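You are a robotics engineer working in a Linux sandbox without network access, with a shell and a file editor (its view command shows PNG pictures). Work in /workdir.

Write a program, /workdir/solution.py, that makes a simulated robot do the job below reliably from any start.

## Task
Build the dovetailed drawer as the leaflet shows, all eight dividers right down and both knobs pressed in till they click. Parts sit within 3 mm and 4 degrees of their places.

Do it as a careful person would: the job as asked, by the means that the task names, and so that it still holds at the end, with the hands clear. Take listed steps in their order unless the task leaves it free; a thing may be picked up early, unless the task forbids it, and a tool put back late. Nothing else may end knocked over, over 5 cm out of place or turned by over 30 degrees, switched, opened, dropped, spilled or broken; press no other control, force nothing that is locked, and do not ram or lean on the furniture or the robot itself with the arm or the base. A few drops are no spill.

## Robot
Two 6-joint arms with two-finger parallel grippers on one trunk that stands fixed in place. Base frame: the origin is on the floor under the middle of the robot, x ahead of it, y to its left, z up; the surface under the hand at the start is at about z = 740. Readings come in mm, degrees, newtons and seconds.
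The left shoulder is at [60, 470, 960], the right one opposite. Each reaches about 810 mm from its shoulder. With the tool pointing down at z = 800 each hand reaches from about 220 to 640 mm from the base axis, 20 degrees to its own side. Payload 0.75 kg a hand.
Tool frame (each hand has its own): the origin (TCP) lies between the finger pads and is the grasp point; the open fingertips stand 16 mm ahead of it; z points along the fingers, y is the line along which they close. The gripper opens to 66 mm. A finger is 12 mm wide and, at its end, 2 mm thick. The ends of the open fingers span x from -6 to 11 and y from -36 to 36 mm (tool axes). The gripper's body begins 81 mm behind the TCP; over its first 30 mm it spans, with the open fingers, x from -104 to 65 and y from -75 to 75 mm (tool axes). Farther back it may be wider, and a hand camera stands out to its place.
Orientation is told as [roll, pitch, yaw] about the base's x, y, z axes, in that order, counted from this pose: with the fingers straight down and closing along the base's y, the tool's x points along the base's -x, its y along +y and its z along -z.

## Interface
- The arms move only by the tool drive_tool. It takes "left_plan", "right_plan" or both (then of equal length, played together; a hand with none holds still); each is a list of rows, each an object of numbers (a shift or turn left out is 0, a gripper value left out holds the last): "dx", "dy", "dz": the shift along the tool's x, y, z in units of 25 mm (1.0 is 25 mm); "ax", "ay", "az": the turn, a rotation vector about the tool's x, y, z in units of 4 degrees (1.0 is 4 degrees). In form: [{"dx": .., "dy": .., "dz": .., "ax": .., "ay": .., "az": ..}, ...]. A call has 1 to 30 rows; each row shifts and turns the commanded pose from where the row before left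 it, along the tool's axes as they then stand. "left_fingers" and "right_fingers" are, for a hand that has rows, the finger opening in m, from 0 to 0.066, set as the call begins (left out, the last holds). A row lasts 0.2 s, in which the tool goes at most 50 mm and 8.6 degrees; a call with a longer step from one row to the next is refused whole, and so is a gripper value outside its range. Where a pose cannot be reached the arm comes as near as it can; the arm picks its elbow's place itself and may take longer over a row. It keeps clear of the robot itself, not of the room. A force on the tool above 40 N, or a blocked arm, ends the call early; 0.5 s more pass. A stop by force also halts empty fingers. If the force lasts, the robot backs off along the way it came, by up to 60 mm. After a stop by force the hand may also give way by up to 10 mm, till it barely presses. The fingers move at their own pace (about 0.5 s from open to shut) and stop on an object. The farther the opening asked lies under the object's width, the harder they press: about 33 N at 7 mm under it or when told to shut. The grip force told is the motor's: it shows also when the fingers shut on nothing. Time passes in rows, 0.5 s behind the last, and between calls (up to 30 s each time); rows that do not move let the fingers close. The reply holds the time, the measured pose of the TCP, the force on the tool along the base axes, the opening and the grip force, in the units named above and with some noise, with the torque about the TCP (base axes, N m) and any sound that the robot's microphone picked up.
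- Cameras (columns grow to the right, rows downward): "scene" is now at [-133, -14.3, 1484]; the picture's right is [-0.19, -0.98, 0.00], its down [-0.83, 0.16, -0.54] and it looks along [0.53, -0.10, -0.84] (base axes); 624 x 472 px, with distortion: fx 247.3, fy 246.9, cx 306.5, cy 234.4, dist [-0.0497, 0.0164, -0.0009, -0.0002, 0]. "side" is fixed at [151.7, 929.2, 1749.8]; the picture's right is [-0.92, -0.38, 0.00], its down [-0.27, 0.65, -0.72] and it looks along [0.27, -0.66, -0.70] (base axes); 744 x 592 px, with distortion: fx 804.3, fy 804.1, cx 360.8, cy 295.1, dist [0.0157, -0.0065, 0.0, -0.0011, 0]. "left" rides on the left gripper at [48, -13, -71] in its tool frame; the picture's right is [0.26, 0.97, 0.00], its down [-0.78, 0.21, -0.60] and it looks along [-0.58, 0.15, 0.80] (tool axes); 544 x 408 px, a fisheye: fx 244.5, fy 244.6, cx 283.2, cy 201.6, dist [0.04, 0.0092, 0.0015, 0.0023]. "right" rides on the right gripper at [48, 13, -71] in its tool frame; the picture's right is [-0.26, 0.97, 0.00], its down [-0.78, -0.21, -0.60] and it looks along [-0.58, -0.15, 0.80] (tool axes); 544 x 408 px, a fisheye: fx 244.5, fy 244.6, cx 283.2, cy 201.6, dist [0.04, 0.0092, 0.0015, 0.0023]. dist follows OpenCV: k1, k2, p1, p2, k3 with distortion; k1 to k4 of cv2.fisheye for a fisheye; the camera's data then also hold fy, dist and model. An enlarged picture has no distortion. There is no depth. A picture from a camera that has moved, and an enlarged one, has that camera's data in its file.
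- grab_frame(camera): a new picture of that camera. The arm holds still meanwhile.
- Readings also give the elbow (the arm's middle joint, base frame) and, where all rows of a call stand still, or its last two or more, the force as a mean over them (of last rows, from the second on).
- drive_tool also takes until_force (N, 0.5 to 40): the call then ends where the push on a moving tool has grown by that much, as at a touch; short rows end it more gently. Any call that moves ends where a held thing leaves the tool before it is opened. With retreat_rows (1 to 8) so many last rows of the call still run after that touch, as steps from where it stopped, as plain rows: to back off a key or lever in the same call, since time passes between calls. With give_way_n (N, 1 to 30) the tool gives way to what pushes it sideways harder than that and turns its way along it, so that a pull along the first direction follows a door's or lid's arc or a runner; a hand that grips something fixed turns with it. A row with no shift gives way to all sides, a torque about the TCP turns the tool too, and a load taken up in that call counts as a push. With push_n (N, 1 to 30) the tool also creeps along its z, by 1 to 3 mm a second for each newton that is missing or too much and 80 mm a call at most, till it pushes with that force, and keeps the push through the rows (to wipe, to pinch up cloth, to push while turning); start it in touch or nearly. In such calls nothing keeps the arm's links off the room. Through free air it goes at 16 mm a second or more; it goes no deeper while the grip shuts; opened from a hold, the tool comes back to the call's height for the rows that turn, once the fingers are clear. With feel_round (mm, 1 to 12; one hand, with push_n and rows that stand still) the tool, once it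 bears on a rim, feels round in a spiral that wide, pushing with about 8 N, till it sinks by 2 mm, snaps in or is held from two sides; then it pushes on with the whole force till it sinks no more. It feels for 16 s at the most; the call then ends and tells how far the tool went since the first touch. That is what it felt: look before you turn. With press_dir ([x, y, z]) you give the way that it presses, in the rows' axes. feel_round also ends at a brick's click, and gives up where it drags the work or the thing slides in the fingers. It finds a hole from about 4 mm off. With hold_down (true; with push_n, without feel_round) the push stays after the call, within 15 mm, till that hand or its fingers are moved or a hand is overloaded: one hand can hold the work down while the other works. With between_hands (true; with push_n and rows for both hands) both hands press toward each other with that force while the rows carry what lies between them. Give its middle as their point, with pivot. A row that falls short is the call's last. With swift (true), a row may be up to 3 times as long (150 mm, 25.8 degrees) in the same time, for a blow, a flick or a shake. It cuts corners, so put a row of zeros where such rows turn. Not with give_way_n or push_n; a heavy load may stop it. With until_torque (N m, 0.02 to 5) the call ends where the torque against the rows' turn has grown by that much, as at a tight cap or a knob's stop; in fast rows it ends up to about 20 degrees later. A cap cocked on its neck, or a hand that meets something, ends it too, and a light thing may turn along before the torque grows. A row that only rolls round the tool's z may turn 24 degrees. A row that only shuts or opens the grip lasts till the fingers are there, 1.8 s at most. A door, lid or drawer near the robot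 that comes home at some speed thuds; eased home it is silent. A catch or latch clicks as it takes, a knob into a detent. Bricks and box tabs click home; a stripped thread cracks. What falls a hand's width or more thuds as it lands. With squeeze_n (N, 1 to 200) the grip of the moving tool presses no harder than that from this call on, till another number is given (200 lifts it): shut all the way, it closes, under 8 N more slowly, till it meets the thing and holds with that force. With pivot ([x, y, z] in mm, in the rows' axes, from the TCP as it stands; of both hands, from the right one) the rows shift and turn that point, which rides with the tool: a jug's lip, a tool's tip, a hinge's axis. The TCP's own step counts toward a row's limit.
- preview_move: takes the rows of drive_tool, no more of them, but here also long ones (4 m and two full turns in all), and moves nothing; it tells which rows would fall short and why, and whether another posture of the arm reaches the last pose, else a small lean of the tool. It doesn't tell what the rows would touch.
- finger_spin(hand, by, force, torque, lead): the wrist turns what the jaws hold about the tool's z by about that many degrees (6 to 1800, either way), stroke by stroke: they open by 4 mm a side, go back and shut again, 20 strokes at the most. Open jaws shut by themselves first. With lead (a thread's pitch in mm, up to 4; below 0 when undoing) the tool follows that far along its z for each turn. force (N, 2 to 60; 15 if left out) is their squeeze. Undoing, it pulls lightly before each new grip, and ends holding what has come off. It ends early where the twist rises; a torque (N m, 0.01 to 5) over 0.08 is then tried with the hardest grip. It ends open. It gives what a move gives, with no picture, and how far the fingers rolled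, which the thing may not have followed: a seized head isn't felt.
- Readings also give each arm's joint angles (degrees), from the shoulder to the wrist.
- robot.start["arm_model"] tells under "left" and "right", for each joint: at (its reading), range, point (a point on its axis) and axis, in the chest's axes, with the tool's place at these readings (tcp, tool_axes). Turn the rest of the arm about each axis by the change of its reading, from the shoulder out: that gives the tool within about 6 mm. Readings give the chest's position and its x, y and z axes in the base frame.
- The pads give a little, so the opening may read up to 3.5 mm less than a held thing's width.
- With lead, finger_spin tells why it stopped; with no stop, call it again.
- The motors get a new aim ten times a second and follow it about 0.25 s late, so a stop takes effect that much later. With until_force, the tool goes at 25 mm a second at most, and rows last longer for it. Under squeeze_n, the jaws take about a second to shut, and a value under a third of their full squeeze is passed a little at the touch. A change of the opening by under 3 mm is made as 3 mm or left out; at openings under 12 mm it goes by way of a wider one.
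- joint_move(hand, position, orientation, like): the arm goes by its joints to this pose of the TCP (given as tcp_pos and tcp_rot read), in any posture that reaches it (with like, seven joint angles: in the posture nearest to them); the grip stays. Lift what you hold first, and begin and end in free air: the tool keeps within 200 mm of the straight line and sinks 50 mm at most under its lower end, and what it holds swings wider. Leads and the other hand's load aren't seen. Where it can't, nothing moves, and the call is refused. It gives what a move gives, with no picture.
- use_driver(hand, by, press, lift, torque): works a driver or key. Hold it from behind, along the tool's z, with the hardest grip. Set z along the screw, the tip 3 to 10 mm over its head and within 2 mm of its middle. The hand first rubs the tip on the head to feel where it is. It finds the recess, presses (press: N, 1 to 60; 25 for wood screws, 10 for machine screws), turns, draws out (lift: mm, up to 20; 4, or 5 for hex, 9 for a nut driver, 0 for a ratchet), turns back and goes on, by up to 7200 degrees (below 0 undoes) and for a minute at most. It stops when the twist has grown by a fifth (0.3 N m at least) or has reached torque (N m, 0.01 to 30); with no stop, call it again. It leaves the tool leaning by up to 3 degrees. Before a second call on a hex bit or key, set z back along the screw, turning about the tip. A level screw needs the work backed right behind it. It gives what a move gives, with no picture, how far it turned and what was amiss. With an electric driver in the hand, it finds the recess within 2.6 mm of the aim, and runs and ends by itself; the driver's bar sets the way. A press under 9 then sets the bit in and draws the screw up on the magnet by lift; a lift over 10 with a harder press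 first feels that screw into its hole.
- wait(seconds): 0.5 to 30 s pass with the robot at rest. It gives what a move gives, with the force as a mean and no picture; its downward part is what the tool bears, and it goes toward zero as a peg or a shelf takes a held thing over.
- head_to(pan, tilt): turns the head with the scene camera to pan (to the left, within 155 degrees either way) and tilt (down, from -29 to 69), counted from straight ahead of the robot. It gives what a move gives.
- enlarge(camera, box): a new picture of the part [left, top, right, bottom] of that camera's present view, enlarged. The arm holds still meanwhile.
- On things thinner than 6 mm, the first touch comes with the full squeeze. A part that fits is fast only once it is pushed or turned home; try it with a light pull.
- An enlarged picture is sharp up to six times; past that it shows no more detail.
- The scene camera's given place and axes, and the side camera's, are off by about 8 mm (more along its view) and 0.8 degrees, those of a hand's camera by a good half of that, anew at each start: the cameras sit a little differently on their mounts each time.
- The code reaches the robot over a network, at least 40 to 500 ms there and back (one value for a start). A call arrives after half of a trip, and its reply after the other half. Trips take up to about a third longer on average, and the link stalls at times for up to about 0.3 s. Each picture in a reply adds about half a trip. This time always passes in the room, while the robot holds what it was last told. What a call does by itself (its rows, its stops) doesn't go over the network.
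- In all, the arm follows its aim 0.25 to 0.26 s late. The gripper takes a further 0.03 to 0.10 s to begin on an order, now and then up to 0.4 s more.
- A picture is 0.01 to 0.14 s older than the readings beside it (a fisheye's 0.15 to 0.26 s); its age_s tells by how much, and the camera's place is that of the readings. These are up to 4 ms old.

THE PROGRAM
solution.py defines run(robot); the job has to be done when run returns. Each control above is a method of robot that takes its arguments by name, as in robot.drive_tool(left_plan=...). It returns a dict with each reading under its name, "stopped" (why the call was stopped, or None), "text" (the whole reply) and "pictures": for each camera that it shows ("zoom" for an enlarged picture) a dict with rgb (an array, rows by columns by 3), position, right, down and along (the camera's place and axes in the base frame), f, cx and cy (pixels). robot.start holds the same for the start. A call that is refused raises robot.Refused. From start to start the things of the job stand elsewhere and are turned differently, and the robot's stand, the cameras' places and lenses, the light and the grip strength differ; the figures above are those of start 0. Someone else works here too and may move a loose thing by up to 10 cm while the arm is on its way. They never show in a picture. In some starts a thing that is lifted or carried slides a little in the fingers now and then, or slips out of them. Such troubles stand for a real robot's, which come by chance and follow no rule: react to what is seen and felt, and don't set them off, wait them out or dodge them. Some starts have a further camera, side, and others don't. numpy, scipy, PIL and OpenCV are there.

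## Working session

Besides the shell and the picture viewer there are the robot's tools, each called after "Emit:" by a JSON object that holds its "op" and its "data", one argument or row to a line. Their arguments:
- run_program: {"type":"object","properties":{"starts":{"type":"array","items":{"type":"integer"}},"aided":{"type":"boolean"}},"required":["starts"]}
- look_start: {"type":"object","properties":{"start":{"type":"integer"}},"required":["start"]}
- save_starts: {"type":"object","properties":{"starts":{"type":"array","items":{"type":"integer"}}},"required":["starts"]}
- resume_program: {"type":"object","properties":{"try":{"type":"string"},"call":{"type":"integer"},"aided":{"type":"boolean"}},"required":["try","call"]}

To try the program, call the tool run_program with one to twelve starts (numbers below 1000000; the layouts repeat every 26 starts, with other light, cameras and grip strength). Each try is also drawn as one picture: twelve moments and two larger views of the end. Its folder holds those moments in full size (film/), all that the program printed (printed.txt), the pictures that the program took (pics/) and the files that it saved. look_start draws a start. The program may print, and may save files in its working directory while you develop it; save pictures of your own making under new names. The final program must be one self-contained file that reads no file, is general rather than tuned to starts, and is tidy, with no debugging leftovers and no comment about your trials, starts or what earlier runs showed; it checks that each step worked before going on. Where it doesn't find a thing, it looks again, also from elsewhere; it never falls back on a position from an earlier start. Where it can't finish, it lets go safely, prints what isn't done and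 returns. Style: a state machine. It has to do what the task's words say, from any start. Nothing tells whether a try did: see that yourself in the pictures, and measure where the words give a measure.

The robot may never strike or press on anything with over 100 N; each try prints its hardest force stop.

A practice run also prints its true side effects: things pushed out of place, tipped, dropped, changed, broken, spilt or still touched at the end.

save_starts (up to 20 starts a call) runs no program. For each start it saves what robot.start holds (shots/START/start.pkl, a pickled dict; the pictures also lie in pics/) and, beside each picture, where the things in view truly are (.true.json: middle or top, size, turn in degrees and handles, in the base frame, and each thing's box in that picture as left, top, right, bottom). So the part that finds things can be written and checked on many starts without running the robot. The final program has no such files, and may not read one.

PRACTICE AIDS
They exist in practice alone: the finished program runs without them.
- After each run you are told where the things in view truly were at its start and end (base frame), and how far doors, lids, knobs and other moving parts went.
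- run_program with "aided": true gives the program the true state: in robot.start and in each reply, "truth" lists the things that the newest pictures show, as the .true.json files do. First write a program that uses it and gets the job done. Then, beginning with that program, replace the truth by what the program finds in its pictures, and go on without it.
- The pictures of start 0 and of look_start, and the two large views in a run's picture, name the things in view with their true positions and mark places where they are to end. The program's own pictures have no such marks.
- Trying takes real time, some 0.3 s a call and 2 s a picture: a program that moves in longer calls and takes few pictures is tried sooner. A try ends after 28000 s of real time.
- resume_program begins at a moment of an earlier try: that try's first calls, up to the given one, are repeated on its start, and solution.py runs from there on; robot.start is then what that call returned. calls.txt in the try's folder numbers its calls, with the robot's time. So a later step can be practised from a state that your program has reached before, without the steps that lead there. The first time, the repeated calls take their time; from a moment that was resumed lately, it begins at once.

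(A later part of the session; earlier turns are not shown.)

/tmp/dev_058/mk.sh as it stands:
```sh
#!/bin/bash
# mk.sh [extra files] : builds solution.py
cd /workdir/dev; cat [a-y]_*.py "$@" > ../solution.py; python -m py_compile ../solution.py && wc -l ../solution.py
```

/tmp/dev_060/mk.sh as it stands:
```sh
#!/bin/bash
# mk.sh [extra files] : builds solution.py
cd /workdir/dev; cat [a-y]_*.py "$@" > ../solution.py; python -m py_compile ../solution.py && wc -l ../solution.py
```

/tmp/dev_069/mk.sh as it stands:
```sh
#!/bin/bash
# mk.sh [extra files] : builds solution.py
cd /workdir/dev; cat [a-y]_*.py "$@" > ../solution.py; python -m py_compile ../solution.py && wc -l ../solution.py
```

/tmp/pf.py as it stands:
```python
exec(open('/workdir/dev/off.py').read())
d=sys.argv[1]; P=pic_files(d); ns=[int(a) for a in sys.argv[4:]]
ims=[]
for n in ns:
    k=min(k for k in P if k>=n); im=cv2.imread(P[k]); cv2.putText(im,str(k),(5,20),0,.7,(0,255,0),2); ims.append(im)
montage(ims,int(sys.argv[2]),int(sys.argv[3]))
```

```bash
cd /workdir; sed -n 330,505p dev/i_build.py; awk '$2<700' runs/070_start206/calls.txt | awk '{printf "%s:%d:%s ", $1,$2,substr($4,1,2)}'
```

```text
        shown = min((flat(410, 0, TABLE + 190, yaw) @ pose(axes=turn(EX * roll * DEG)) @ pose(-part.solid.middle)
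                     for yaw in (0, np.pi) for roll in range(-90, 91, 15)), key=cost)
        giver.travel(shown @ inverse(giver.grip))
        self.bench.look(giver)
        self.job.grasp = self.plan(part, self.job, [taker], giver.fingers(giver.pose, BLADES, "finger"))
        if self.job.grasp.arm is None:
            raise Trouble("the other hand can't take it")
        self.bench.add_stray(part)
        return self.reach

    def stop_over(self):
        """The hold does not serve at the seat: the part is stood at a free place, and taken anew."""
        part, options = self.job.part, []
        for place in self.places_to_stand():
            others = edge_points(self.bench.bodies, part)
            options.append((Grasp.plan(self.rig.arms, Body(part.kind, place), self.seat, others, 0).cost, place))
            if options[-1][0] < 15 or len(options) == 40:
                break
        self.job.stopovers += 1
        if not options or self.job.stopovers > self.MOST_STOPOVERS:
            raise Trouble("it can't be brought to its seat")
        self.set_down(min(options, key=lambda option: option[0])[1])
        return self.choose

    def places_to_stand(self):
        arm, points = self.arm, edge_points(self.bench.bodies, self.arm.held)
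        grasp = Grasp(arm, arm.held, inverse(arm.grip))
        return (place for place in self.bench.free_places(arm.held)
                if arm.strain(place @ grasp.hold, 50) < 10 and grasp.room(place, points)[0] < 5)

    def set_down(self, place):
        arm, part = self.arm, self.arm.held
        arm.travel(lifted(place @ inverse(arm.grip), 22))
        with suppress(Missing):
            self.bench.look(arm)
        arm.home_in(lifted(place @ inverse(arm.grip), 12), lifted(place @ inverse(arm.grip), 5), 0.8)
        arm.line(lifted(place @ inverse(arm.grip), -2), 1.5, learning=0)
        arm.set_fingers(min(66, arm.opening + 16))
        arm.held, part.T = None, pose(np.r_[part.T[:2, 3], place[2, 3]], place[:3, :3])
        self.bench.add_stray(part)
        arm.line(arm.overhead(arm.pose), 6)

    # ---- fitting it

    def stand_side(self):
        """Standing by itself, the side has its groove at just the tongue's height."""
        self.move((0, -16, 9), 10, 0.3)
        self.look()
        self.home_in((0, -13, 8), (0, -9, 3), 0.7)
        aim = 0
        for _ in range(4):
            along, _, height = self.move((aim, -8, -2), 1.5)[:3]
            if height > 4:
                raise Trouble("it does not come down on the table")
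            if abs(along) < 0.35:
                break
            aim -= 0.7 * along
        return self.release

    def start_board(self):
        along = (0, 1.5, -1.5)[self.job.troubles % 3]
        self.move((along, -5, WALL + 10), 6, 0.3)
        self.look()
        self.home_in((along, -3.5, WALL + 10), (along, -0.6, WALL + 2.5))
        self.move((along, -0.2, WALL - 10), 1.5)
        self.look()
        return self.lower_board if self.on_tails() else self.catch_second_tail

    def catch_second_tail(self):
        """Where the sides stand a little too far apart, the board draws the one that it has caught to the other."""
        for along in (2, 4, -2):
            first, second = self.end_heights()
            if min(first, second) > WALL - 3:
                break
            toward = np.sign(second - first)
            for shift in (self.offset()[0], toward * along):
                self.arm.line(self.tool_for((shift, -0.2, WALL - 1), -toward * 7 / SIDE_AT), 1.0, learning=0)
            self.move((toward * along, -0.2, WALL - 10), 1.5)
            self.look()
            if self.on_tails():
                return self.lower_board
        raise Trouble("it stands on the tails")

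    def lower_board(self):
        """On the way the board draws the sides out a little, as it would else catch on the bottom's edge."""
        self.lower([height for height in (36, 26) if height < self.offset()[2]] + [17], -0.5)
        corners = carry(inverse(self.seat) @ self.bench.bottom.T, box((-115, 115), (-SHOULDER, SHOULDER), [0]))
        gap = corners[:, 1].min() - self.job.part.solid.high[1]
        across = self.move((0, min(0, gap) - 3.5 - self.job.troubles % 3, 17), 1)[1] + 1.2
        self.move((0, across, 17), 1)
        self.lower((6, -2), across)
        self.move((0, 3, -1), 1)
        self.look()
        if self.end_heights().max() > 3:
            raise Trouble("it is not down")
        return self.release

    def divider_ends(self):
        """How far a divider's leading and trailing ends are from their places: along, aside, and over the rim."""
        ends = np.outer((1, -1), EX) * self.lead * self.job.part.solid.high[0]
        T = inverse(self.seat) @ self.job.part.T
        heights = carry(T, ends)[:, 2] - RIM
        return np.c_[(carry(T, ends - np.outer(heights, EZ)) - ends)[:, :2] * (self.lead, 1), heights]

    def tilted(self, along, heights, sways=(0, 0)):
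        """The tool's pose that puts a divider's ends there; the wrist alone sways, as the big joints would stick."""
        end = self.lead * self.job.part.solid.high[0]
        T = pose((end + along * self.lead, 0, RIM)) @ pose(axes=turn(EY * np.diff(heights) / (2 * end)))
        T = T @ pose((-end, 0, heights[0])) @ inverse(self.arm.grip)
        wrist, yaw = T[:3, 3] - self.arm.chain.palm * T[:3, 2], (sways[0] - sways[1]) / (2 * end)
        return self.seat @ about(wrist, ((sways[0] - yaw * (end - wrist[0])) / (wrist[2] - RIM), 0, yaw)) @ T

    def start_divider(self):
        """The leading end comes down inside the drawer, and is wiped along the wall till it snaps into its groove."""
        arm, heights, aside = self.arm, np.array([-7, 12]), -2.5
        arm.line(self.tilted(-14, heights + 14), 6)
        self.look()
        arm.home_in(self.tilted(-14, heights + 4, [aside] * 2), self.tilted(-5.5, heights, [aside] * 2), 1.2)
        arm.line(self.tilted(0, heights, [aside] * 2), 1.0, learning=0)
        for goal in (3, -4.5, 4.5):
            for _ in range(2):
                if (goal - self.divider_ends()[0, 1]) * np.sign(goal) > 0.8:
                    aside = np.clip(aside + goal - self.divider_ends()[0, 1], -9, 9)
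                    arm.line(self.tilted(0.6, heights, [aside] * 2), 1.0, learning=0)
            arm.line(self.tilted(0.6, heights, [self.divider_ends()[0, 1] - np.sign(goal)] * 2), 1.0, learning=0)
            self.look()
            along, aside, height = self.divider_ends()[0]
            if height > -2:
                break
            if along > -1.5 and abs(aside) < 0.4 * abs(goal):
                return self.level_divider
        raise Trouble("its end does not find the groove")

    def level_divider(self):
        """The trailing end sways while it comes down on the rim, and so finds its groove too."""
        for sway in (2.5, 3.5):
            along = 0.5
            for k, height in enumerate((5, 2, -1, -4, -7, -10)):
                self.arm.line(self.tilted(along, (-10, height), (0, sway * (-1) ** k)), 1.0, learning=0)
                along -= np.clip(self.divider_ends()[0, 0], -1.5, 0)
            self.arm.line(self.tilted(0, (-12, -12)), 1.0, learning=0)
            self.look()
            _, asides, heights = self.divider_ends().T
            if heights.max() < -3.5 and abs(asides[1]) < 2:
                return self.lower_divider
        raise Trouble("one end stands on the rim")

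    def lower_divider(self):
        drop = self.job.grasp.drop
        self.lower((20, drop) if drop else (20, 8, -3))
        self.look()
        if self.end_heights().max() > 8 + drop:
            raise Trouble("it is not down")
        return self.release

    def start_knob(self):
        self.move((-22, 0, 5), 10, 0.3)
        for _ in range(2):
            self.look()
            self.home_in((-21, 0, 2), (-13, 0, 0))
        for shift in ((0, 0, 0), (2, 1.5, -1), (2, -1.5, 1)):
            self.move(shift, 1.5)
            offset = self.look()
            if offset[0] < -8 or np.hypot(*offset[1:3]) > 2:
                break
            if offset[0] > -3:
                return self.release
        raise Trouble("the peg does not go into the hole")

    def release(self):
        arm, job = self.arm, self.job
        arm.set_fingers(job.grasp.release)
        arm.held = None
        self.join()
        arm.line(arm.overhead(arm.pose), 10)
1:2:jo 2:4:jo 3:6:he 4:6:gr 5:6:en 6:7:en 7:7:en 8:22:dr 9:22:gr 10:25:dr 11:26:gr 12:30:dr 13:36:dr 14:37:gr 15:40:dr 16:40:gr 17:48:dr 18:54:dr 19:54:gr 20:55:en 21:57:dr 22:59:dr 23:60:dr 24:62:dr 25:64:dr 26:65:jo 27:65:en 28:71:dr 29:71:gr 30:71:en 31:74:dr 32:75:dr 33:77:dr 34:79:dr 35:81:dr 36:82:jo 37:83:en 38:85:dr 39:86:jo 40:92:dr 41:92:en 42:92:en 43:93:en 44:109:dr 45:109:gr 46:110:en 47:112:dr 48:114:dr 49:115:dr 50:117:dr 51:119:dr 52:120:jo 53:120:en 54:124:dr 55:124:gr 56:125:en 57:127:dr 58:128:dr 59:130:dr 60:131:dr 61:133:dr 62:134:jo 63:135:en 64:138:dr 65:139:gr 66:139:en 67:141:dr 68:143:dr 69:144:dr 70:147:dr 71:148:dr 72:149:jo 73:150:en 74:159:dr 75:161:dr 76:162:jo 77:162:gr 78:163:en 79:165:dr 80:165:gr 81:169:dr 82:171:dr 83:173:dr 84:174:gr 85:174:en 86:182:dr 87:189:dr 88:190:dr 89:190:gr 90:191:en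 91:194:dr 92:194:gr 93:195:en 94:198:dr 95:200:dr 96:202:dr 97:204:dr 98:204:gr 99:205:en 100:209:dr 101:210:jo 102:210:gr 103:210:en 104:214:dr 105:215:dr 106:219:dr 107:221:dr 108:224:dr 109:224:gr 110:225:en 111:232:dr 112:238:dr 113:239:jo 114:239:gr 115:240:en 116:242:dr 117:242:gr 118:246:dr 119:248:dr 120:250:dr 121:253:dr 122:253:gr 123:254:en 124:260:dr 125:261:gr 126:261:en 127:265:dr 128:265:gr 129:265:en 130:268:dr 131:271:dr 132:273:dr 133:274:dr 134:275:dr 135:277:dr 136:279:dr 137:280:gr 138:280:en 139:288:dr 140:289:dr 141:295:dr 142:296:jo 143:296:gr 144:297:en 145:300:dr 146:302:dr 147:306:dr 148:308:dr 149:310:dr 150:311:gr 151:311:en 152:319:dr 153:320:jo 154:321:gr 155:321:en 156:323:dr 157:324:gr 158:327:dr 159:329:dr 160:332:dr 161:333:dr 162:334:jo 163:338:dr 164:338:en 165:339:en 166:339:en 167:348:en 168:353:en 169:356:dr 170:357:gr 171:367:dr 172:368:jo 173:368:gr 174:369:en 175:371:dr 176:371:gr 177:375:dr 178:377:dr 179:380:dr 180:380:gr 181:381:en 182:387:dr 183:387:gr 184:388:en 185:390:dr 186:390:gr 187:391:en 188:394:dr 189:397:dr 190:399:dr 191:402:dr 192:402:gr 193:403:en 194:407:dr 195:408:dr 196:411:dr 197:411:gr 198:412:en 199:416:dr 200:417:dr 201:420:dr 202:421:gr 203:421:en 204:425:dr 205:427:dr 206:430:dr 207:430:gr 208:431:en 209:433:dr 210:434:jo 211:437:dr 212:437:gr 213:438:en 214:440:dr 215:441:jo 216:446:dr 217:446:en 218:447:en 219:447:en 220:461:dr 221:461:gr 222:462:en 223:464:dr 224:465:jo 225:468:dr 226:468:gr 227:469:en 228:471:dr 229:471:gr 230:472:en 231:475:dr 232:478:dr 233:480:dr 234:483:dr 235:483:gr 236:484:en 237:486:dr 238:488:dr 239:489:dr 240:491:dr 241:493:dr 242:495:dr 243:496:dr 244:498:dr 245:499:gr 246:499:en 247:502:dr 248:504:dr 249:504:gr 250:504:en 251:511:dr 252:518:dr 253:522:dr 254:523:jo 255:523:gr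 256:523:en 257:526:dr 258:526:gr 259:529:dr 260:531:dr 261:534:dr 262:534:gr 263:535:en 264:543:dr 265:545:dr 266:546:gr 267:546:en 268:549:dr 269:549:gr 270:550:en 271:553:dr 272:556:dr 273:558:dr 274:561:dr 275:564:dr 276:567:dr 277:567:gr 278:567:en 279:571:dr 280:573:dr 281:576:dr 282:576:gr 283:576:en 284:580:dr 285:581:dr 286:584:dr 287:585:gr 288:585:en 289:589:dr 290:592:dr 291:595:dr 292:595:gr 293:596:en 294:598:dr 295:600:dr 296:602:dr 297:604:dr 298:605:dr 299:607:dr 300:608:dr 301:611:dr 302:611:gr 303:612:en 304:614:dr 305:617:dr 306:617:gr 307:617:en 308:625:dr 309:626:jo 310:626:gr 311:627:en 312:630:dr 313:630:gr 314:633:dr 315:635:dr 316:637:dr 317:637:gr 318:638:en 319:646:dr 320:647:dr 321:647:gr 322:648:en 323:651:dr 324:651:gr 325:652:en 326:655:dr 327:655:gr 328:656:en 329:659:dr 330:662:dr 331:663:gr 332:663:en 333:666:dr 334:668:dr 335:668:gr 336:669:en 337:676:dr 338:677:jo 339:677:gr 340:678:en 341:682:dr 342:689:dr 343:690:dr 344:693:dr 345:693:gr 346:694:en 
```

View /workdir/runs/070_start206/film.png

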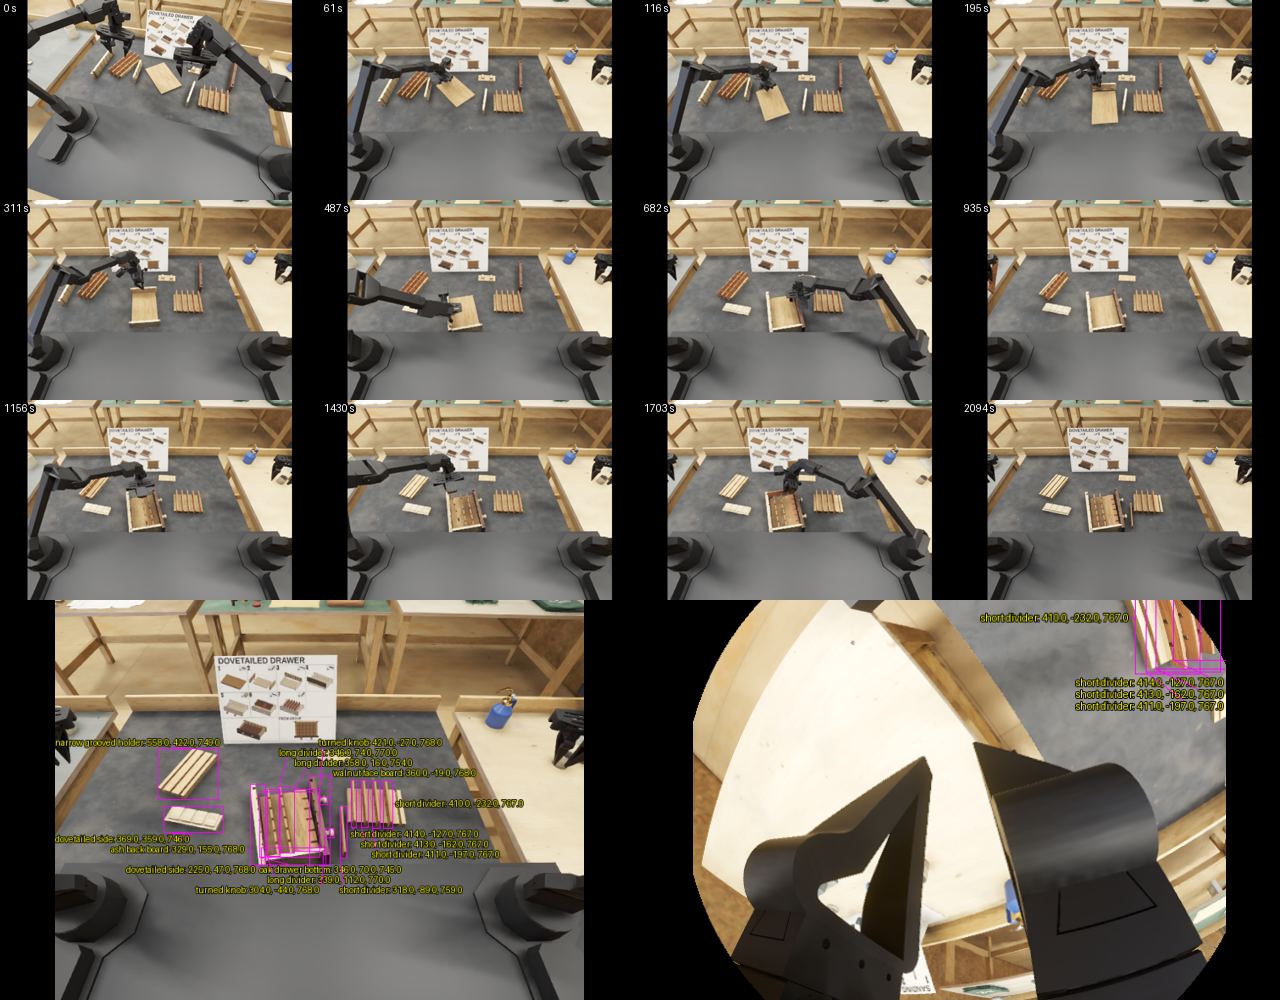

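```bash
cd /workdir; python /tmp/pf.py runs/070_start206 4 420 190 191 192 193 202 203 207 208 212 213 217 218 221 222 226 227
```

```text
(no output)
```

View /workdir/pics/m.png

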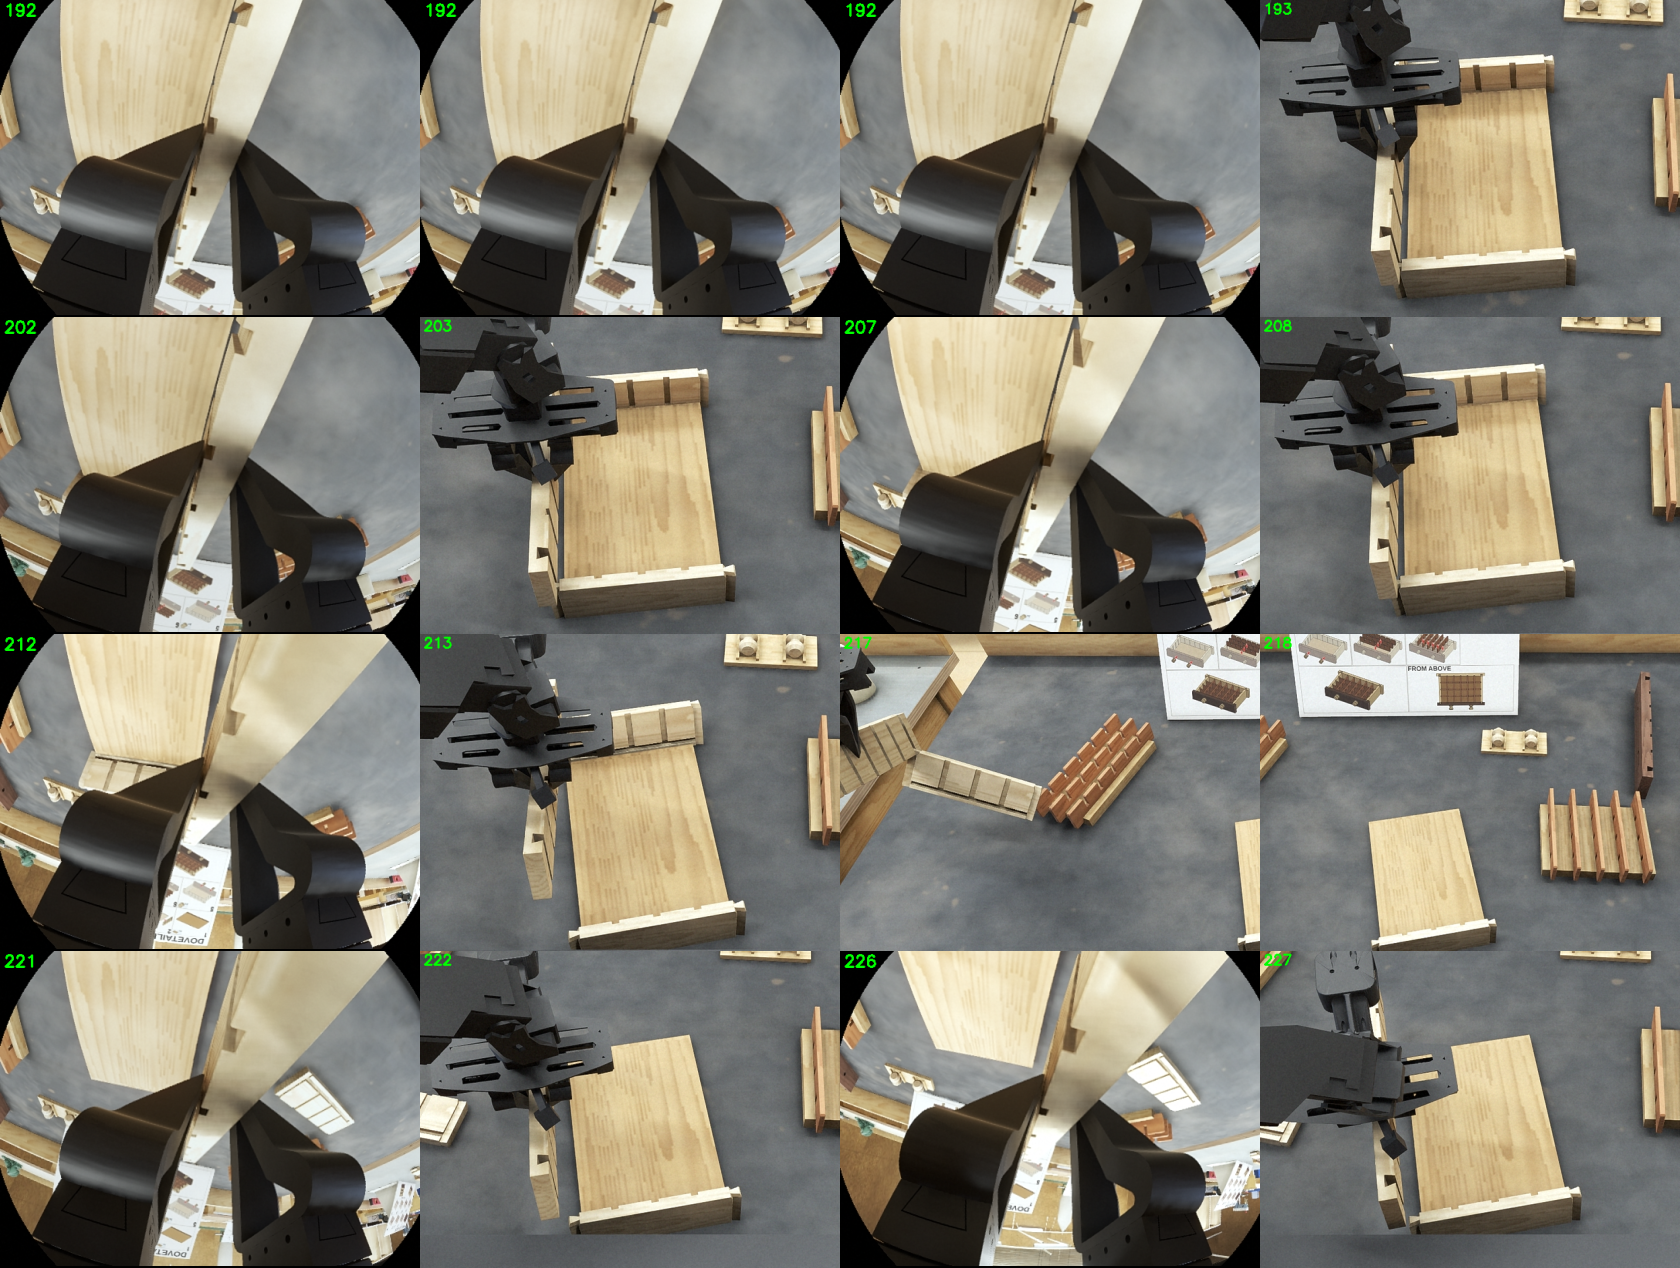

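```bash
cd /workdir; grep -l "stands on the tails" runs/05[3-9]_*/log.txt runs/060_*/log.txt runs/058_*/printed.txt 2>/dev/null; echo; grep -c "catch_second_tail" runs/057_*/log.txt runs/060_*/log.txt | tr '\n' ' '; echo; for d in runs/057_* runs/060_*; do echo $d $(grep "^checked the \(near\|far\) side" $d/log.txt | sed 's/checked the //; s/ side//; s/\] \[.*->//; s/  */ /g' | awk '{print $1,$3,$4,$8,$9"|"}' | tr -d '['); done | cut -c1-230
```

```text
runs/057_start160/log.txt

runs/057_start153/log.txt:0 runs/057_start154/log.txt:1 runs/057_start155/log.txt:0 runs/057_start156/log.txt:0 runs/057_start157/log.txt:0 runs/057_start158/log.txt:0 runs/057_start159/log.txt:0 runs/057_start160/log.txt:1 runs/057_start161/log.txt:0 runs/057_start162/log.txt:0 runs/057_start163/log.txt:0 runs/057_start164/log.txt:0 runs/060_start165/log.txt:0 runs/060_start166/log.txt:0 runs/060_start172/log.txt:1 runs/060_start175/log.txt:0 runs/060_start177/log.txt:0 runs/060_start178/log.txt:0 runs/060_start179/log.txt:0 runs/060_start180/log.txt:0 runs/060_start181/log.txt:0 runs/060_start182/log.txt:0 runs/060_start183/log.txt:0 runs/060_start184/log.txt:0 
runs/057_start153 far 0.1 -7.7 -0.2 push_wall| far 0.4 0.0 None | near 0.4 -7.8 -0.1 push_wall| near 0.7 -1.3 0.8 slide_side| near -0.2 -0.0 None |
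runs/057_start154 far 0.4 -8.7 -0.0 push_wall| far 0.1 0.3 0.0 None| near 0.2 -6.8 -0.3 push_wall| near -0.1 0.0 None |
runs/057_start155 far -8.1 0.0 push_wall | far 0.1 1.4 0.1 None| near 0.0 -7.7 -0.0 push_wall| near -0.2 0.0 None |
runs/057_start156 far 0.2 -8.7 -0.2 push_wall| far 0.2 1.4 0.0 None| near -5.8 0.0 push_wall | near -1.0 0.0 slide_side | near -0.2 0.0 None |
runs/057_start157 far 1.7 -8.4 0.3 push_wall| far 1.1 -1.2 0.8 slide_side| far 0.1 0.4 -0.1 None| near 0.9 -6.4 0.0 push_wall| near 0.1 -0.1 0.0 None|
runs/057_start158 far -8.1 0.0 push_wall | far 0.6 0.0 None | near -6.4 -0.0 push_wall | near -0.3 -0.0 None |
runs/057_start159 far 0.6 -8.5 -0.3 push_wall| far 0.4 0.0 None | near -8.4 0.0 push_wall | near 0.0 -0.4 0.2 None|
runs/057_start160 far -7.1 0.0 push_wall | far 0.1 0.0 None | near -6.6 0.0 push_wall | near -1.2 0.0 slide_side | near 0.2 -0.1 -0.0 None|
runs/057_start161 far -9.1 0.0 push_wall | far 0.0 0.9 -0.0 None| near -8.6 -0.0 push_wall | near 0.2 0.0 None |
runs/057_start162 far -6.4 -0.0 push_wall | far 0.0 0.8 -0.0 None| near 0.6 -7.6 -0.1 push_wall| near -0.2 0.0 None |
runs/057_start163 far -7.4 0.0 push_wall | far 0.1 0.7 -0.0 None| near -7.9 0.0 push_wall | near -1.0 0.0 slide_side | near 0.1 -0.0 -0.0 None|
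runs/057_start164 far -9.8 0.0 push_wall | far 0.4 0.0 None | near -9.0 0.0 push_wall | near 0.0 -0.2 -0.1 None|
runs/060_start165 far -7.9 0.0 push_wall | far 0.5 0.0 None | near 0.3 -7.0 -0.2 push_wall| near 0.1 -0.1 0.0 None|
runs/060_start166 far 0.0 -7.4 -0.2 push_wall| far 0.5 0.0 None | near -7.1 0.0 push_wall | near 0.1 -0.1 -0.1 None|
runs/060_start172 far 0.4 -10.0 0.0 push_wall| far 0.2 0.0 None | near 0.3 -8.5 -0.1 push_wall| near -0.2 0.0 None |
runs/060_start175 far 0.3 -8.4 0.2 push_wall| far 0.3 0.7 0.6 slide_side| far 1.6 0.0 None | near 0.3 -7.0 -0.1 push_wall| near 0.2 -0.3 -0.0 None|
runs/060_start177 far 0.2 -8.5 -0.1 push_wall| far 0.5 0.0 None | near 0.2 -5.6 -0.2 push_wall| near 0.1 0.0 None |
runs/060_start178 far 0.0 -8.8 -0.1 push_wall| far 0.1 -0.3 -0.0 None| near 0.0 -7.1 0.1 push_wall| near 0.1 -0.5 -0.0 None|
runs/060_start179 far -8.6 0.0 push_wall | far 0.1 1.6 -0.1 None| near -6.8 0.0 push_wall | near 0.1 -1.0 0.2 None|
runs/060_start180 far -8.5 0.0 push_wall | far 0.4 0.0 None | near 0.4 -7.3 -0.2 push_wall| near 0.0 -0.3 0.0 None|
runs/060_start181 far 0.2 -8.4 -0.1 push_wall| far 0.1 0.2 0.1 None| near 0.4 -6.6 -0.0 push_wall| near -0.4 0.0 None |
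runs/060_start182 far 0.6 -8.3 0.0 push_wall| far 0.1 0.2 -0.0 None| near 0.2 -8.0 0.0 push_wall| near -0.2 0.0 None |
runs/060_start183 far 0.1 -8.5 0.1 push_wall| far 0.1 0.4 -0.1 None| near 0.3 -3.2 -0.0 push_wall| near 0.7 -0.7 0.9 slide_side| near 0.4 0.0 0.1 None|
runs/060_start184 far -9.1 0.0 push_wall | far -0.6 0.0 slide_side | far 0.5 0.0 None | near -7.4 -0.0 push_wall | near -1.3 0.0 slide_side | near -0.2 0.0 None |
```

```bash
cd /workdir; python /tmp/pf.py runs/070_start206 2 840 138 151 193 208
```

```text
(no output)
```

View /workdir/pics/m.png

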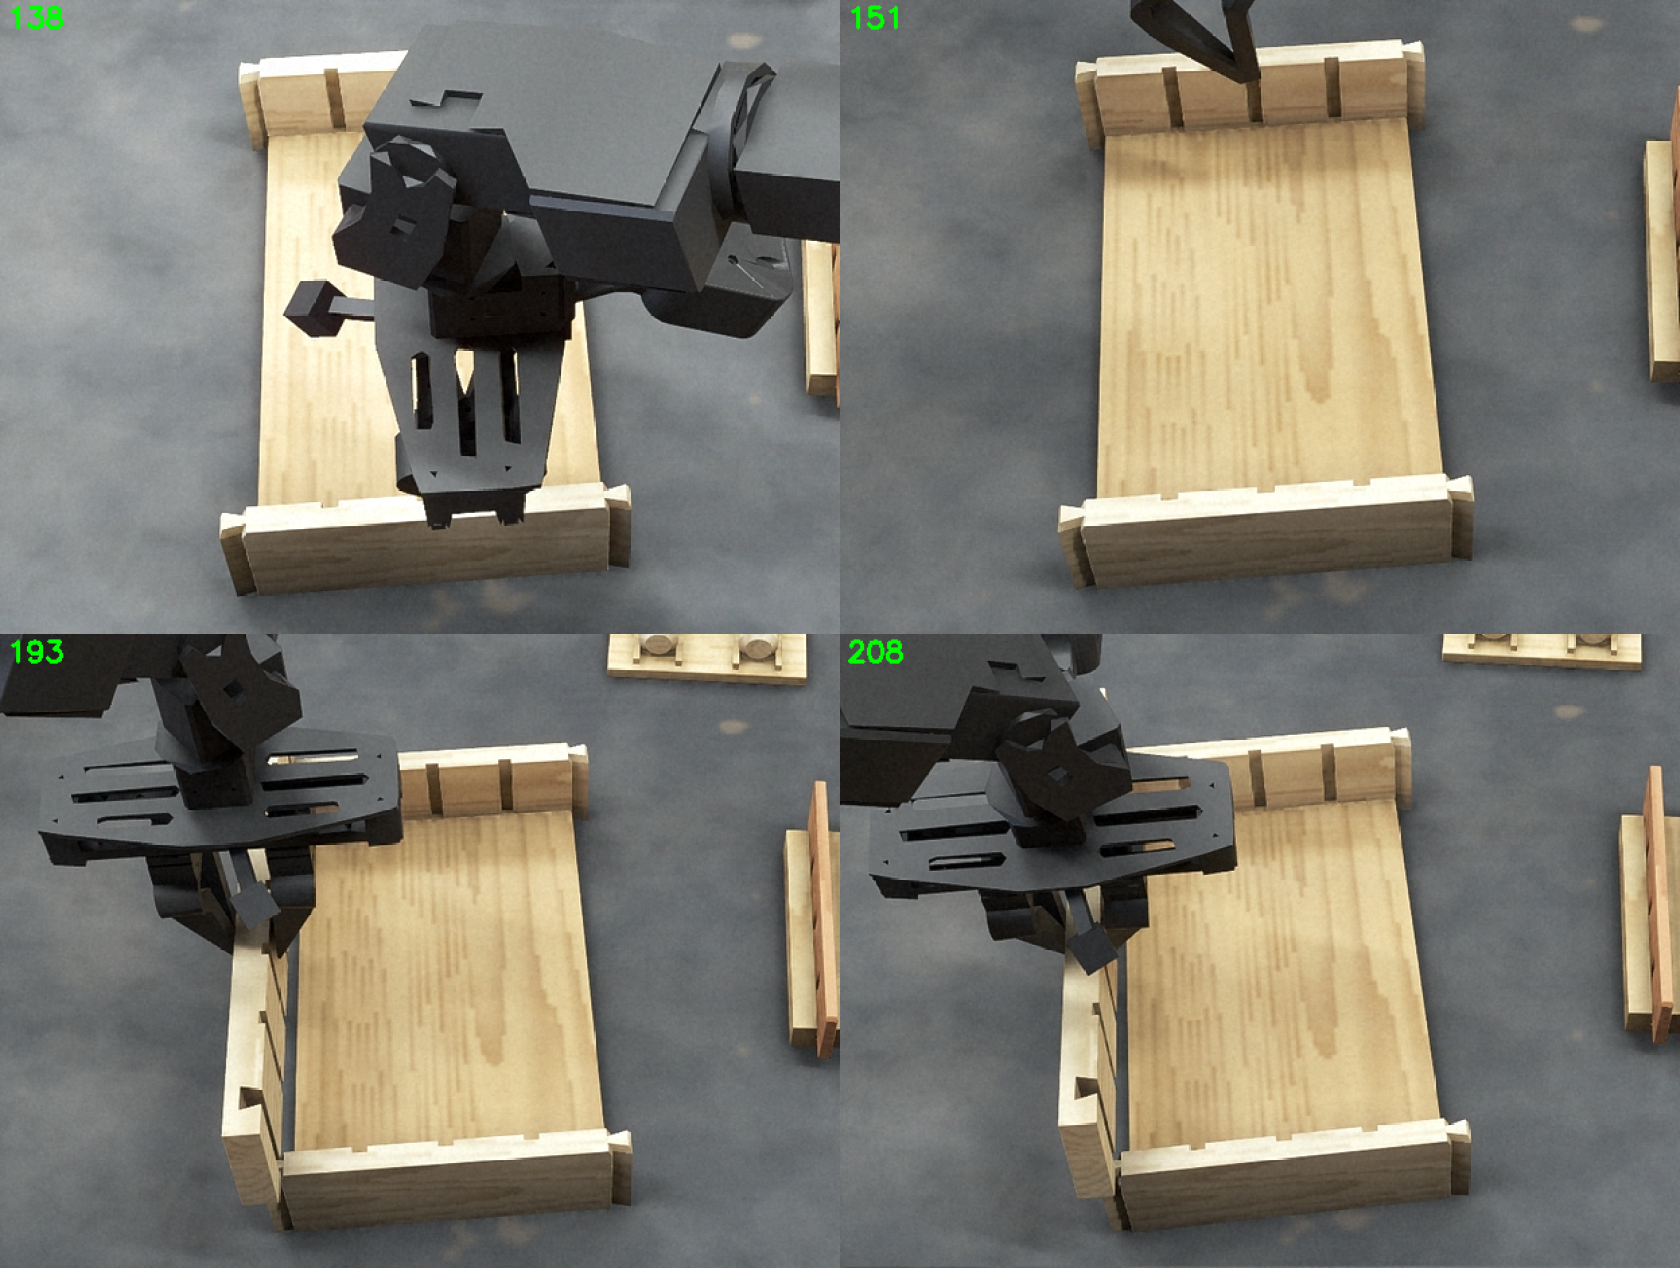

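```bash
cd /workdir; echo 'STOP=lambda b,s: len(b.done)>=3 or b.rig.robot.n>330' > /tmp/xb.py; dev/mk.sh z_dev.py /tmp/xb.py; for d in 057_start160 057_start154 060_start172; do echo == $d; awk '/start_board the back/{f=1} /lower_board the back/{if(f)exit} f' runs/$d/log.txt | sed 's/miss \[[^]]*\]//; s/corr \[[^]]*\]//; s/  */ /g' | cut -c1-190 | head -24; done
```

```text
2618 ../solution.py
== 057_start160
[138] start_board the back t=270 real=370
 move 139 l 3 F [-8.0 9.0 0.0] w 15.6 off [-0.0 -5.5 66.0 -0.1 -0.1 0.3]
 look 139 sup 0.71 0.85 part 0.75/728 pl 0.74 foc 0.85 grip [-0.1 -0.0 0.0 0.0 0.0 0.0] off [ 0.1 -5.6 65.8 -0.1 -0.3 0.3] 4s
 move 142 l 7 F [-9.0 10.0 -0.0] w 15.6 off [-0.7 -0.9 57.5 -0.1 -0.1 0.1]
 move 143 l 8 F [-7.0 10.0 0.0] w 15.6 off [ 0.0 0.0 58.7 0.2 0.3 -0.0]
 move 144 l 9 F [-1.0 1.0 2.0] w 15.6 off [ 0.4 -0.4 45.4 -0.1 0.3 0.0]
 look 144 sup 0.72 0.76 part 0.78/729 pl 0.77 foc 0.63 grip [-0.1 0.0 0.1 -0.0 -0.0 0.1] off [-0.7 -0.9 45.0 -0.0 0.1 -0.1] 4s
== 057_start154
[157] start_board the back t=290 real=396
 move 158 l 3 F [-6.0 7.0 1.0] w 15.6 off [ 0.1 -4.9 65.7 -0.0 0.1 0.1]
 look 158 sup 0.72 0.84 part 0.76/601 pl 0.75 foc 0.81 grip [-0.0 0.0 0.1 0.1 0.0 0.0] off [ 0.2 -5.3 65.6 -0.0 0.1 0.2] 6s
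 move 161 l 7 F [-4.0 6.0 1.0] w 15.6 off [-0.8 -0.1 58.4 0.2 0.2 0.2]
 move 162 l 8 F [-6.0 7.0 1.0] w 15.6 off [ 0.4 -1.5 58.0 -0.2 -0.2 -0.3]
 move 163 l 8 F [-7.0 8.0 0.0] w 15.6 off [ 0.2 -1.1 58.3 0.1 0.0 0.1]
 move 164 l 9 F [ 2.0 -0.0 8.0] w 15.6 off [-0.4 -0.4 50.0 0.0 0.1 0.1]
 look 164 sup 0.76 0.76 part 0.80/594 pl 0.77 foc 0.70 grip [-0.7 0.0 0.2 0.1 3.7 0.2] off [ 1.7 -0.7 48.7 0.0 -3.5 -0.1] 4s
[166] catch_second_tail the back t=303 real=421
 move 167 l 11 F [ -1.0 1.0 -10.0] w 15.6 off [ 2.4 -1.2 52.0 -0.4 -3.9 0.3]
 move 168 l 1 F [ 11.0 -11.0 -6.0] w 15.6 off [ 3.5 -2.0 53.1 -0.4 -3.9 0.4]
 move 169 l 10 F [ 8.0 -7.0 -5.0] w 15.6 off [ 3.4 -1.9 44.5 -0.4 -0.5 0.3]
 look 169 sup 0.82 0.79 part 0.84/564 pl 0.74 foc 0.71 grip [-0.5 0.0 0.2 0.1 1.2 -0.1] off [-0.3 -1.2 44.0 -0.4 -1.6 -0.5] 3s
== 060_start172
[122] start_board the back t=240 real=271
 move 123 l 3 F [-7.0 10.0 -0.0] w 15.5 off [ 0.1 -4.5 65.5 -0.0 -0.0 0.1]
 look 123 sup 0.67 0.86 part 0.70/631 pl 0.70 foc 0.85 grip [-0.1 -0.0 0.0 0.1 -0.0 0.0] off [-0.7 -4.6 65.7 -0.0 0.0 0.1] 3s
 move 126 l 7 F [-6.0 10.0 1.0] w 15.5 off [ 0.2 -0.6 57.9 -0.1 -0.0 0.2]
 move 127 l 9 F [ 1.0 0.0 2.0] w 15.5 off [ 0.6 -0.6 44.7 -0.1 -0.0 0.2]
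 look 127 sup 0.70 0.84 part 0.72/624 pl 0.71 foc 0.84 grip [-0.0 0.0 0.0 -0.0 -0.1 0.0] off [-0.2 -0.9 45.1 -0.2 0.1 0.2] 3s
```

Emit:
{"op": "run_program", "data": {
  "starts": [206,185,187,202]
}}

```text
start 206: the program ran to its end; ended at 332 s after 165 calls; force stops 0; side effects: none; picture: runs/071_start206/film.png
truly, at the start (base frame, mm): oak drawer bottom middle [520.0, 141.0, 745.0], turned 42.0 degrees; dovetailed side middle [512.0, 313.0, 768.0], turned -88.0 degrees; dovetailed side middle [413.0, -54.0, 768.0], turned 81.0 degrees; ash back board middle [531.0, 576.0, 768.0], turned 178.0 degrees; walnut face board middle [645.0, -313.0, 768.0], turned 170.0 degrees; long divider middle [571.0, 455.0, 767.0], turned -20.0 degrees; long divider middle [558.0, 422.0, 767.0], turned -20.0 degrees; long divider middle [546.0, 389.0, 767.0], turned -20.0 degrees; short divider middle [414.0, -127.0, 767.0], turned -3.0 degrees; short divider middle [413.0, -162.0, 767.0], turned -3.0 degrees; short divider middle [411.0, -197.0, 767.0], turned -3.0 degrees; short divider middle [410.0, -232.0, 767.0], turned -3.0 degrees; short divider middle [408.0, -267.0, 767.0], turned -3.0 degrees; turned knob middle [642.0, -48.0, 760.0], turned -94.0 degrees; turned knob middle [638.0, -108.0, 760.0], turned -94.0 degrees; wide grooved holder middle [411.0, -197.0, 749.0], turned -93.0 degrees
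truly, at the end (base frame, mm): oak drawer bottom middle [376.0, 78.0, 745.0], turned 1.0 degrees; dovetailed side middle [497.0, 79.0, 768.0], turned -179.0 degrees; dovetailed side middle [255.0, 76.0, 768.0], turned 1.0 degrees; ash back board middle [375.0, 161.0, 768.0], turned -179.0 degrees; walnut face board middle [645.0, -313.0, 768.0], turned 170.0 degrees; long divider middle [571.0, 455.0, 767.0], turned -20.0 degrees; long divider middle [558.0, 422.0, 767.0], turned -20.0 degrees; long divider middle [546.0, 389.0, 767.0], turned -20.0 degrees; short divider middle [414.0, -127.0, 767.0], turned -3.0 degrees; short divider middle [413.0, -162.0, 767.0], turned -3.0 degrees; short divider middle [411.0, -197.0, 767.0], turned -3.0 degrees; short divider middle [410.0, -232.0, 767.0], turned -3.0 degrees; short divider middle [408.0, -267.0, 767.0], turned -3.0 degrees; turned knob middle [642.0, -48.0, 760.0], turned -94.0 degrees; turned knob middle [638.0, -108.0, 760.0], turned -94.0 degrees; narrow grooved holder middle [558.0, 422.0, 749.0], turned -110.0 degrees
END real 280 left 11 []

start 185: the program ran to its end; ended at 489 s after 216 calls; force stops 0; side effects: none; picture: runs/071_start185/film.png
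truly, at the start (base frame, mm): oak drawer bottom middle [451.0, 14.0, 745.0], turned 51.0 degrees; dovetailed side middle [591.0, 219.0, 768.0], turned -86.0 degrees; dovetailed side middle [472.0, -167.0, 768.0], turned 93.0 degrees; ash back board middle [581.0, 496.0, 768.0], turned 128.0 degrees; walnut face board middle [500.0, -448.0, 768.0], turned -174.0 degrees; long divider middle [585.0, 339.0, 767.0], turned 2.0 degrees; long divider middle [586.0, 305.0, 767.0], turned 2.0 degrees; long divider middle [588.0, 270.0, 767.0], turned 2.0 degrees; short divider middle [447.0, -229.0, 767.0], turned 2.0 degrees; short divider middle [448.0, -264.0, 767.0], turned 2.0 degrees; short divider middle [449.0, -299.0, 767.0], turned 2.0 degrees; short divider middle [450.0, -334.0, 767.0], turned 2.0 degrees; short divider middle [451.0, -369.0, 767.0], turned 2.0 degrees; turned knob middle [581.0, -278.0, 760.0], turned -91.0 degrees; turned knob middle [580.0, -338.0, 760.0], turned -91.0 degrees; wide grooved holder middle [449.0, -299.0, 749.0], turned -88.0 degrees
truly, at the end (base frame, mm): oak drawer bottom middle [379.0, 26.0, 745.0], turned 8.0 degrees; dovetailed side middle [499.0, 44.0, 768.0], turned -172.0 degrees; dovetailed side middle [259.0, 9.0, 768.0], turned 8.0 degrees; ash back board middle [367.0, 109.0, 768.0], turned -172.0 degrees; walnut face board middle [500.0, -448.0, 768.0], turned -174.0 degrees; long divider middle [585.0, 339.0, 767.0], turned 2.0 degrees; long divider middle [586.0, 305.0, 767.0], turned 2.0 degrees; long divider middle [588.0, 270.0, 767.0], turned 2.0 degrees; short divider middle [447.0, -229.0, 767.0], turned 2.0 degrees; short divider middle [448.0, -264.0, 767.0], turned 2.0 degrees; short divider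 middle [449.0, -299.0, 767.0], turned 2.0 degrees; short divider middle [450.0, -334.0, 767.0], turned 2.0 degrees; short divider middle [451.0, -369.0, 767.0], turned 2.0 degrees; turned knob middle [581.0, -278.0, 760.0], turned -91.0 degrees; turned knob middle [580.0, -338.0, 760.0], turned -91.0 degrees; narrow grooved holder middle [586.0, 305.0, 749.0], turned -88.0 degrees
END real 400 left 11 [('the back', 2)]

start 187: the program ran to its end; ended at 530 s after 247 calls; force stops 0; side effects: none; picture: runs/071_start187/film.png
truly, at the start (base frame, mm): oak drawer bottom middle [477.0, -13.0, 745.0], turned 100.0 degrees; dovetailed side middle [471.0, 149.0, 768.0], turned -93.0 degrees; dovetailed side middle [563.0, -174.0, 768.0], turned 85.0 degrees; ash back board middle [601.0, 362.0, 768.0], turned 6.0 degrees; walnut face board middle [537.0, -479.0, 768.0], turned -177.0 degrees; long divider middle [487.0, 296.0, 767.0], turned 4.0 degrees; long divider middle [489.0, 262.0, 767.0], turned 4.0 degrees; long divider middle [491.0, 227.0, 767.0], turned 4.0 degrees; short divider middle [367.0, -265.0, 767.0], turned 8.0 degrees; short divider middle [372.0, -299.0, 767.0], turned 8.0 degrees; short divider middle [376.0, -334.0, 767.0], turned 8.0 degrees; short divider middle [381.0, -369.0, 767.0], turned 8.0 degrees; short divider middle [386.0, -403.0, 767.0], turned 8.0 degrees; turned knob middle [520.0, -246.0, 760.0], turned -84.0 degrees; turned knob middle [526.0, -306.0, 760.0], turned -84.0 degrees; wide grooved holder middle [376.0, -334.0, 749.0], turned -82.0 degrees
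truly, at the end (base frame, mm): oak drawer bottom middle [370.0, 16.0, 745.0], turned 179.0 degrees; dovetailed side middle [249.0, 17.0, 768.0], turned -1.0 degrees; dovetailed side middle [491.0, 15.0, 768.0], turned 179.0 degrees; ash back board middle [372.0, 99.0, 768.0], turned 179.0 degrees; walnut face board middle [537.0, -479.0, 768.0], turned -177.0 degrees; long divider middle [487.0, 296.0, 767.0], turned 4.0 degrees; long divider middle [489.0, 262.0, 767.0], turned 4.0 degrees; long divider middle [491.0, 227.0, 767.0], turned 4.0 degrees; short divider middle [367.0, -265.0, 767.0], turned 8.0 degrees; short divider middle [372.0, -299.0, 767.0], turned 8.0 degrees; short divider middle [376.0, -334.0, 767.0], turned 8.0 degrees; short divider middle [381.0, -369.0, 767.0], turned 8.0 degrees; short divider middle [386.0, -403.0, 767.0], turned 8.0 degrees; turned knob middle [520.0, -246.0, 760.0], turned -84.0 degrees; turned knob middle [526.0, -306.0, 760.0], turned -84.0 degrees; narrow grooved holder middle [489.0, 262.0, 749.0], turned -86.0 degrees
END real 423 left 11 [('the back', 2)]

start 202: the program ran to its end; ended at 365 s after 185 calls; force stops 0; side effects: none; picture: runs/071_start202/film.png
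truly, at the start (base frame, mm): oak drawer bottom middle [432.0, -37.0, 745.0], turned 36.0 degrees; dovetailed side middle [540.0, 143.0, 768.0], turned -94.0 degrees; dovetailed side middle [580.0, -210.0, 768.0], turned 79.0 degrees; ash back board middle [511.0, 376.0, 768.0], turned -14.0 degrees; walnut face board middle [545.0, -500.0, 768.0], turned -176.0 degrees; long divider middle [511.0, 282.0, 767.0], turned -12.0 degrees; long divider middle [504.0, 247.0, 767.0], turned -12.0 degrees; long divider middle [497.0, 213.0, 767.0], turned -12.0 degrees; short divider middle [408.0, -277.0, 767.0], turned 4.0 degrees; short divider middle [411.0, -312.0, 767.0], turned 4.0 degrees; short divider middle [413.0, -346.0, 767.0], turned 4.0 degrees; short divider middle [415.0, -381.0, 767.0], turned 4.0 degrees; short divider middle [417.0, -416.0, 767.0], turned 4.0 degrees; turned knob middle [716.0, -304.0, 760.0], turned -70.0 degrees; turned knob middle [736.0, -361.0, 760.0], turned -70.0 degrees; wide grooved holder middle [413.0, -346.0, 749.0], turned -86.0 degrees
truly, at the end (base frame, mm): oak drawer bottom middle [370.0, -12.0, 745.0], turned 10.0 degrees; dovetailed side middle [490.0, 8.0, 768.0], turned -170.0 degrees; dovetailed side middle [251.0, -32.0, 768.0], turned 9.0 degrees; ash back board middle [357.0, 70.0, 768.0], turned -170.0 degrees; walnut face board middle [545.0, -500.0, 768.0], turned -176.0 degrees; long divider middle [511.0, 282.0, 767.0], turned -12.0 degrees; long divider middle [504.0, 247.0, 767.0], turned -12.0 degrees; long divider middle [497.0, 213.0, 767.0], turned -12.0 degrees; short divider middle [408.0, -277.0, 767.0], turned 4.0 degrees; short divider middle [411.0, -312.0, 767.0], turned 4.0 degrees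; short divider middle [413.0, -346.0, 767.0], turned 4.0 degrees; short divider middle [415.0, -381.0, 767.0], turned 4.0 degrees; short divider middle [417.0, -416.0, 767.0], turned 4.0 degrees; turned knob middle [716.0, -304.0, 760.0], turned -70.0 degrees; turned knob middle [736.0, -361.0, 760.0], turned -70.0 degrees; narrow grooved holder middle [504.0, 247.0, 749.0], turned -102.0 degrees
END real 315 left 11 []
```

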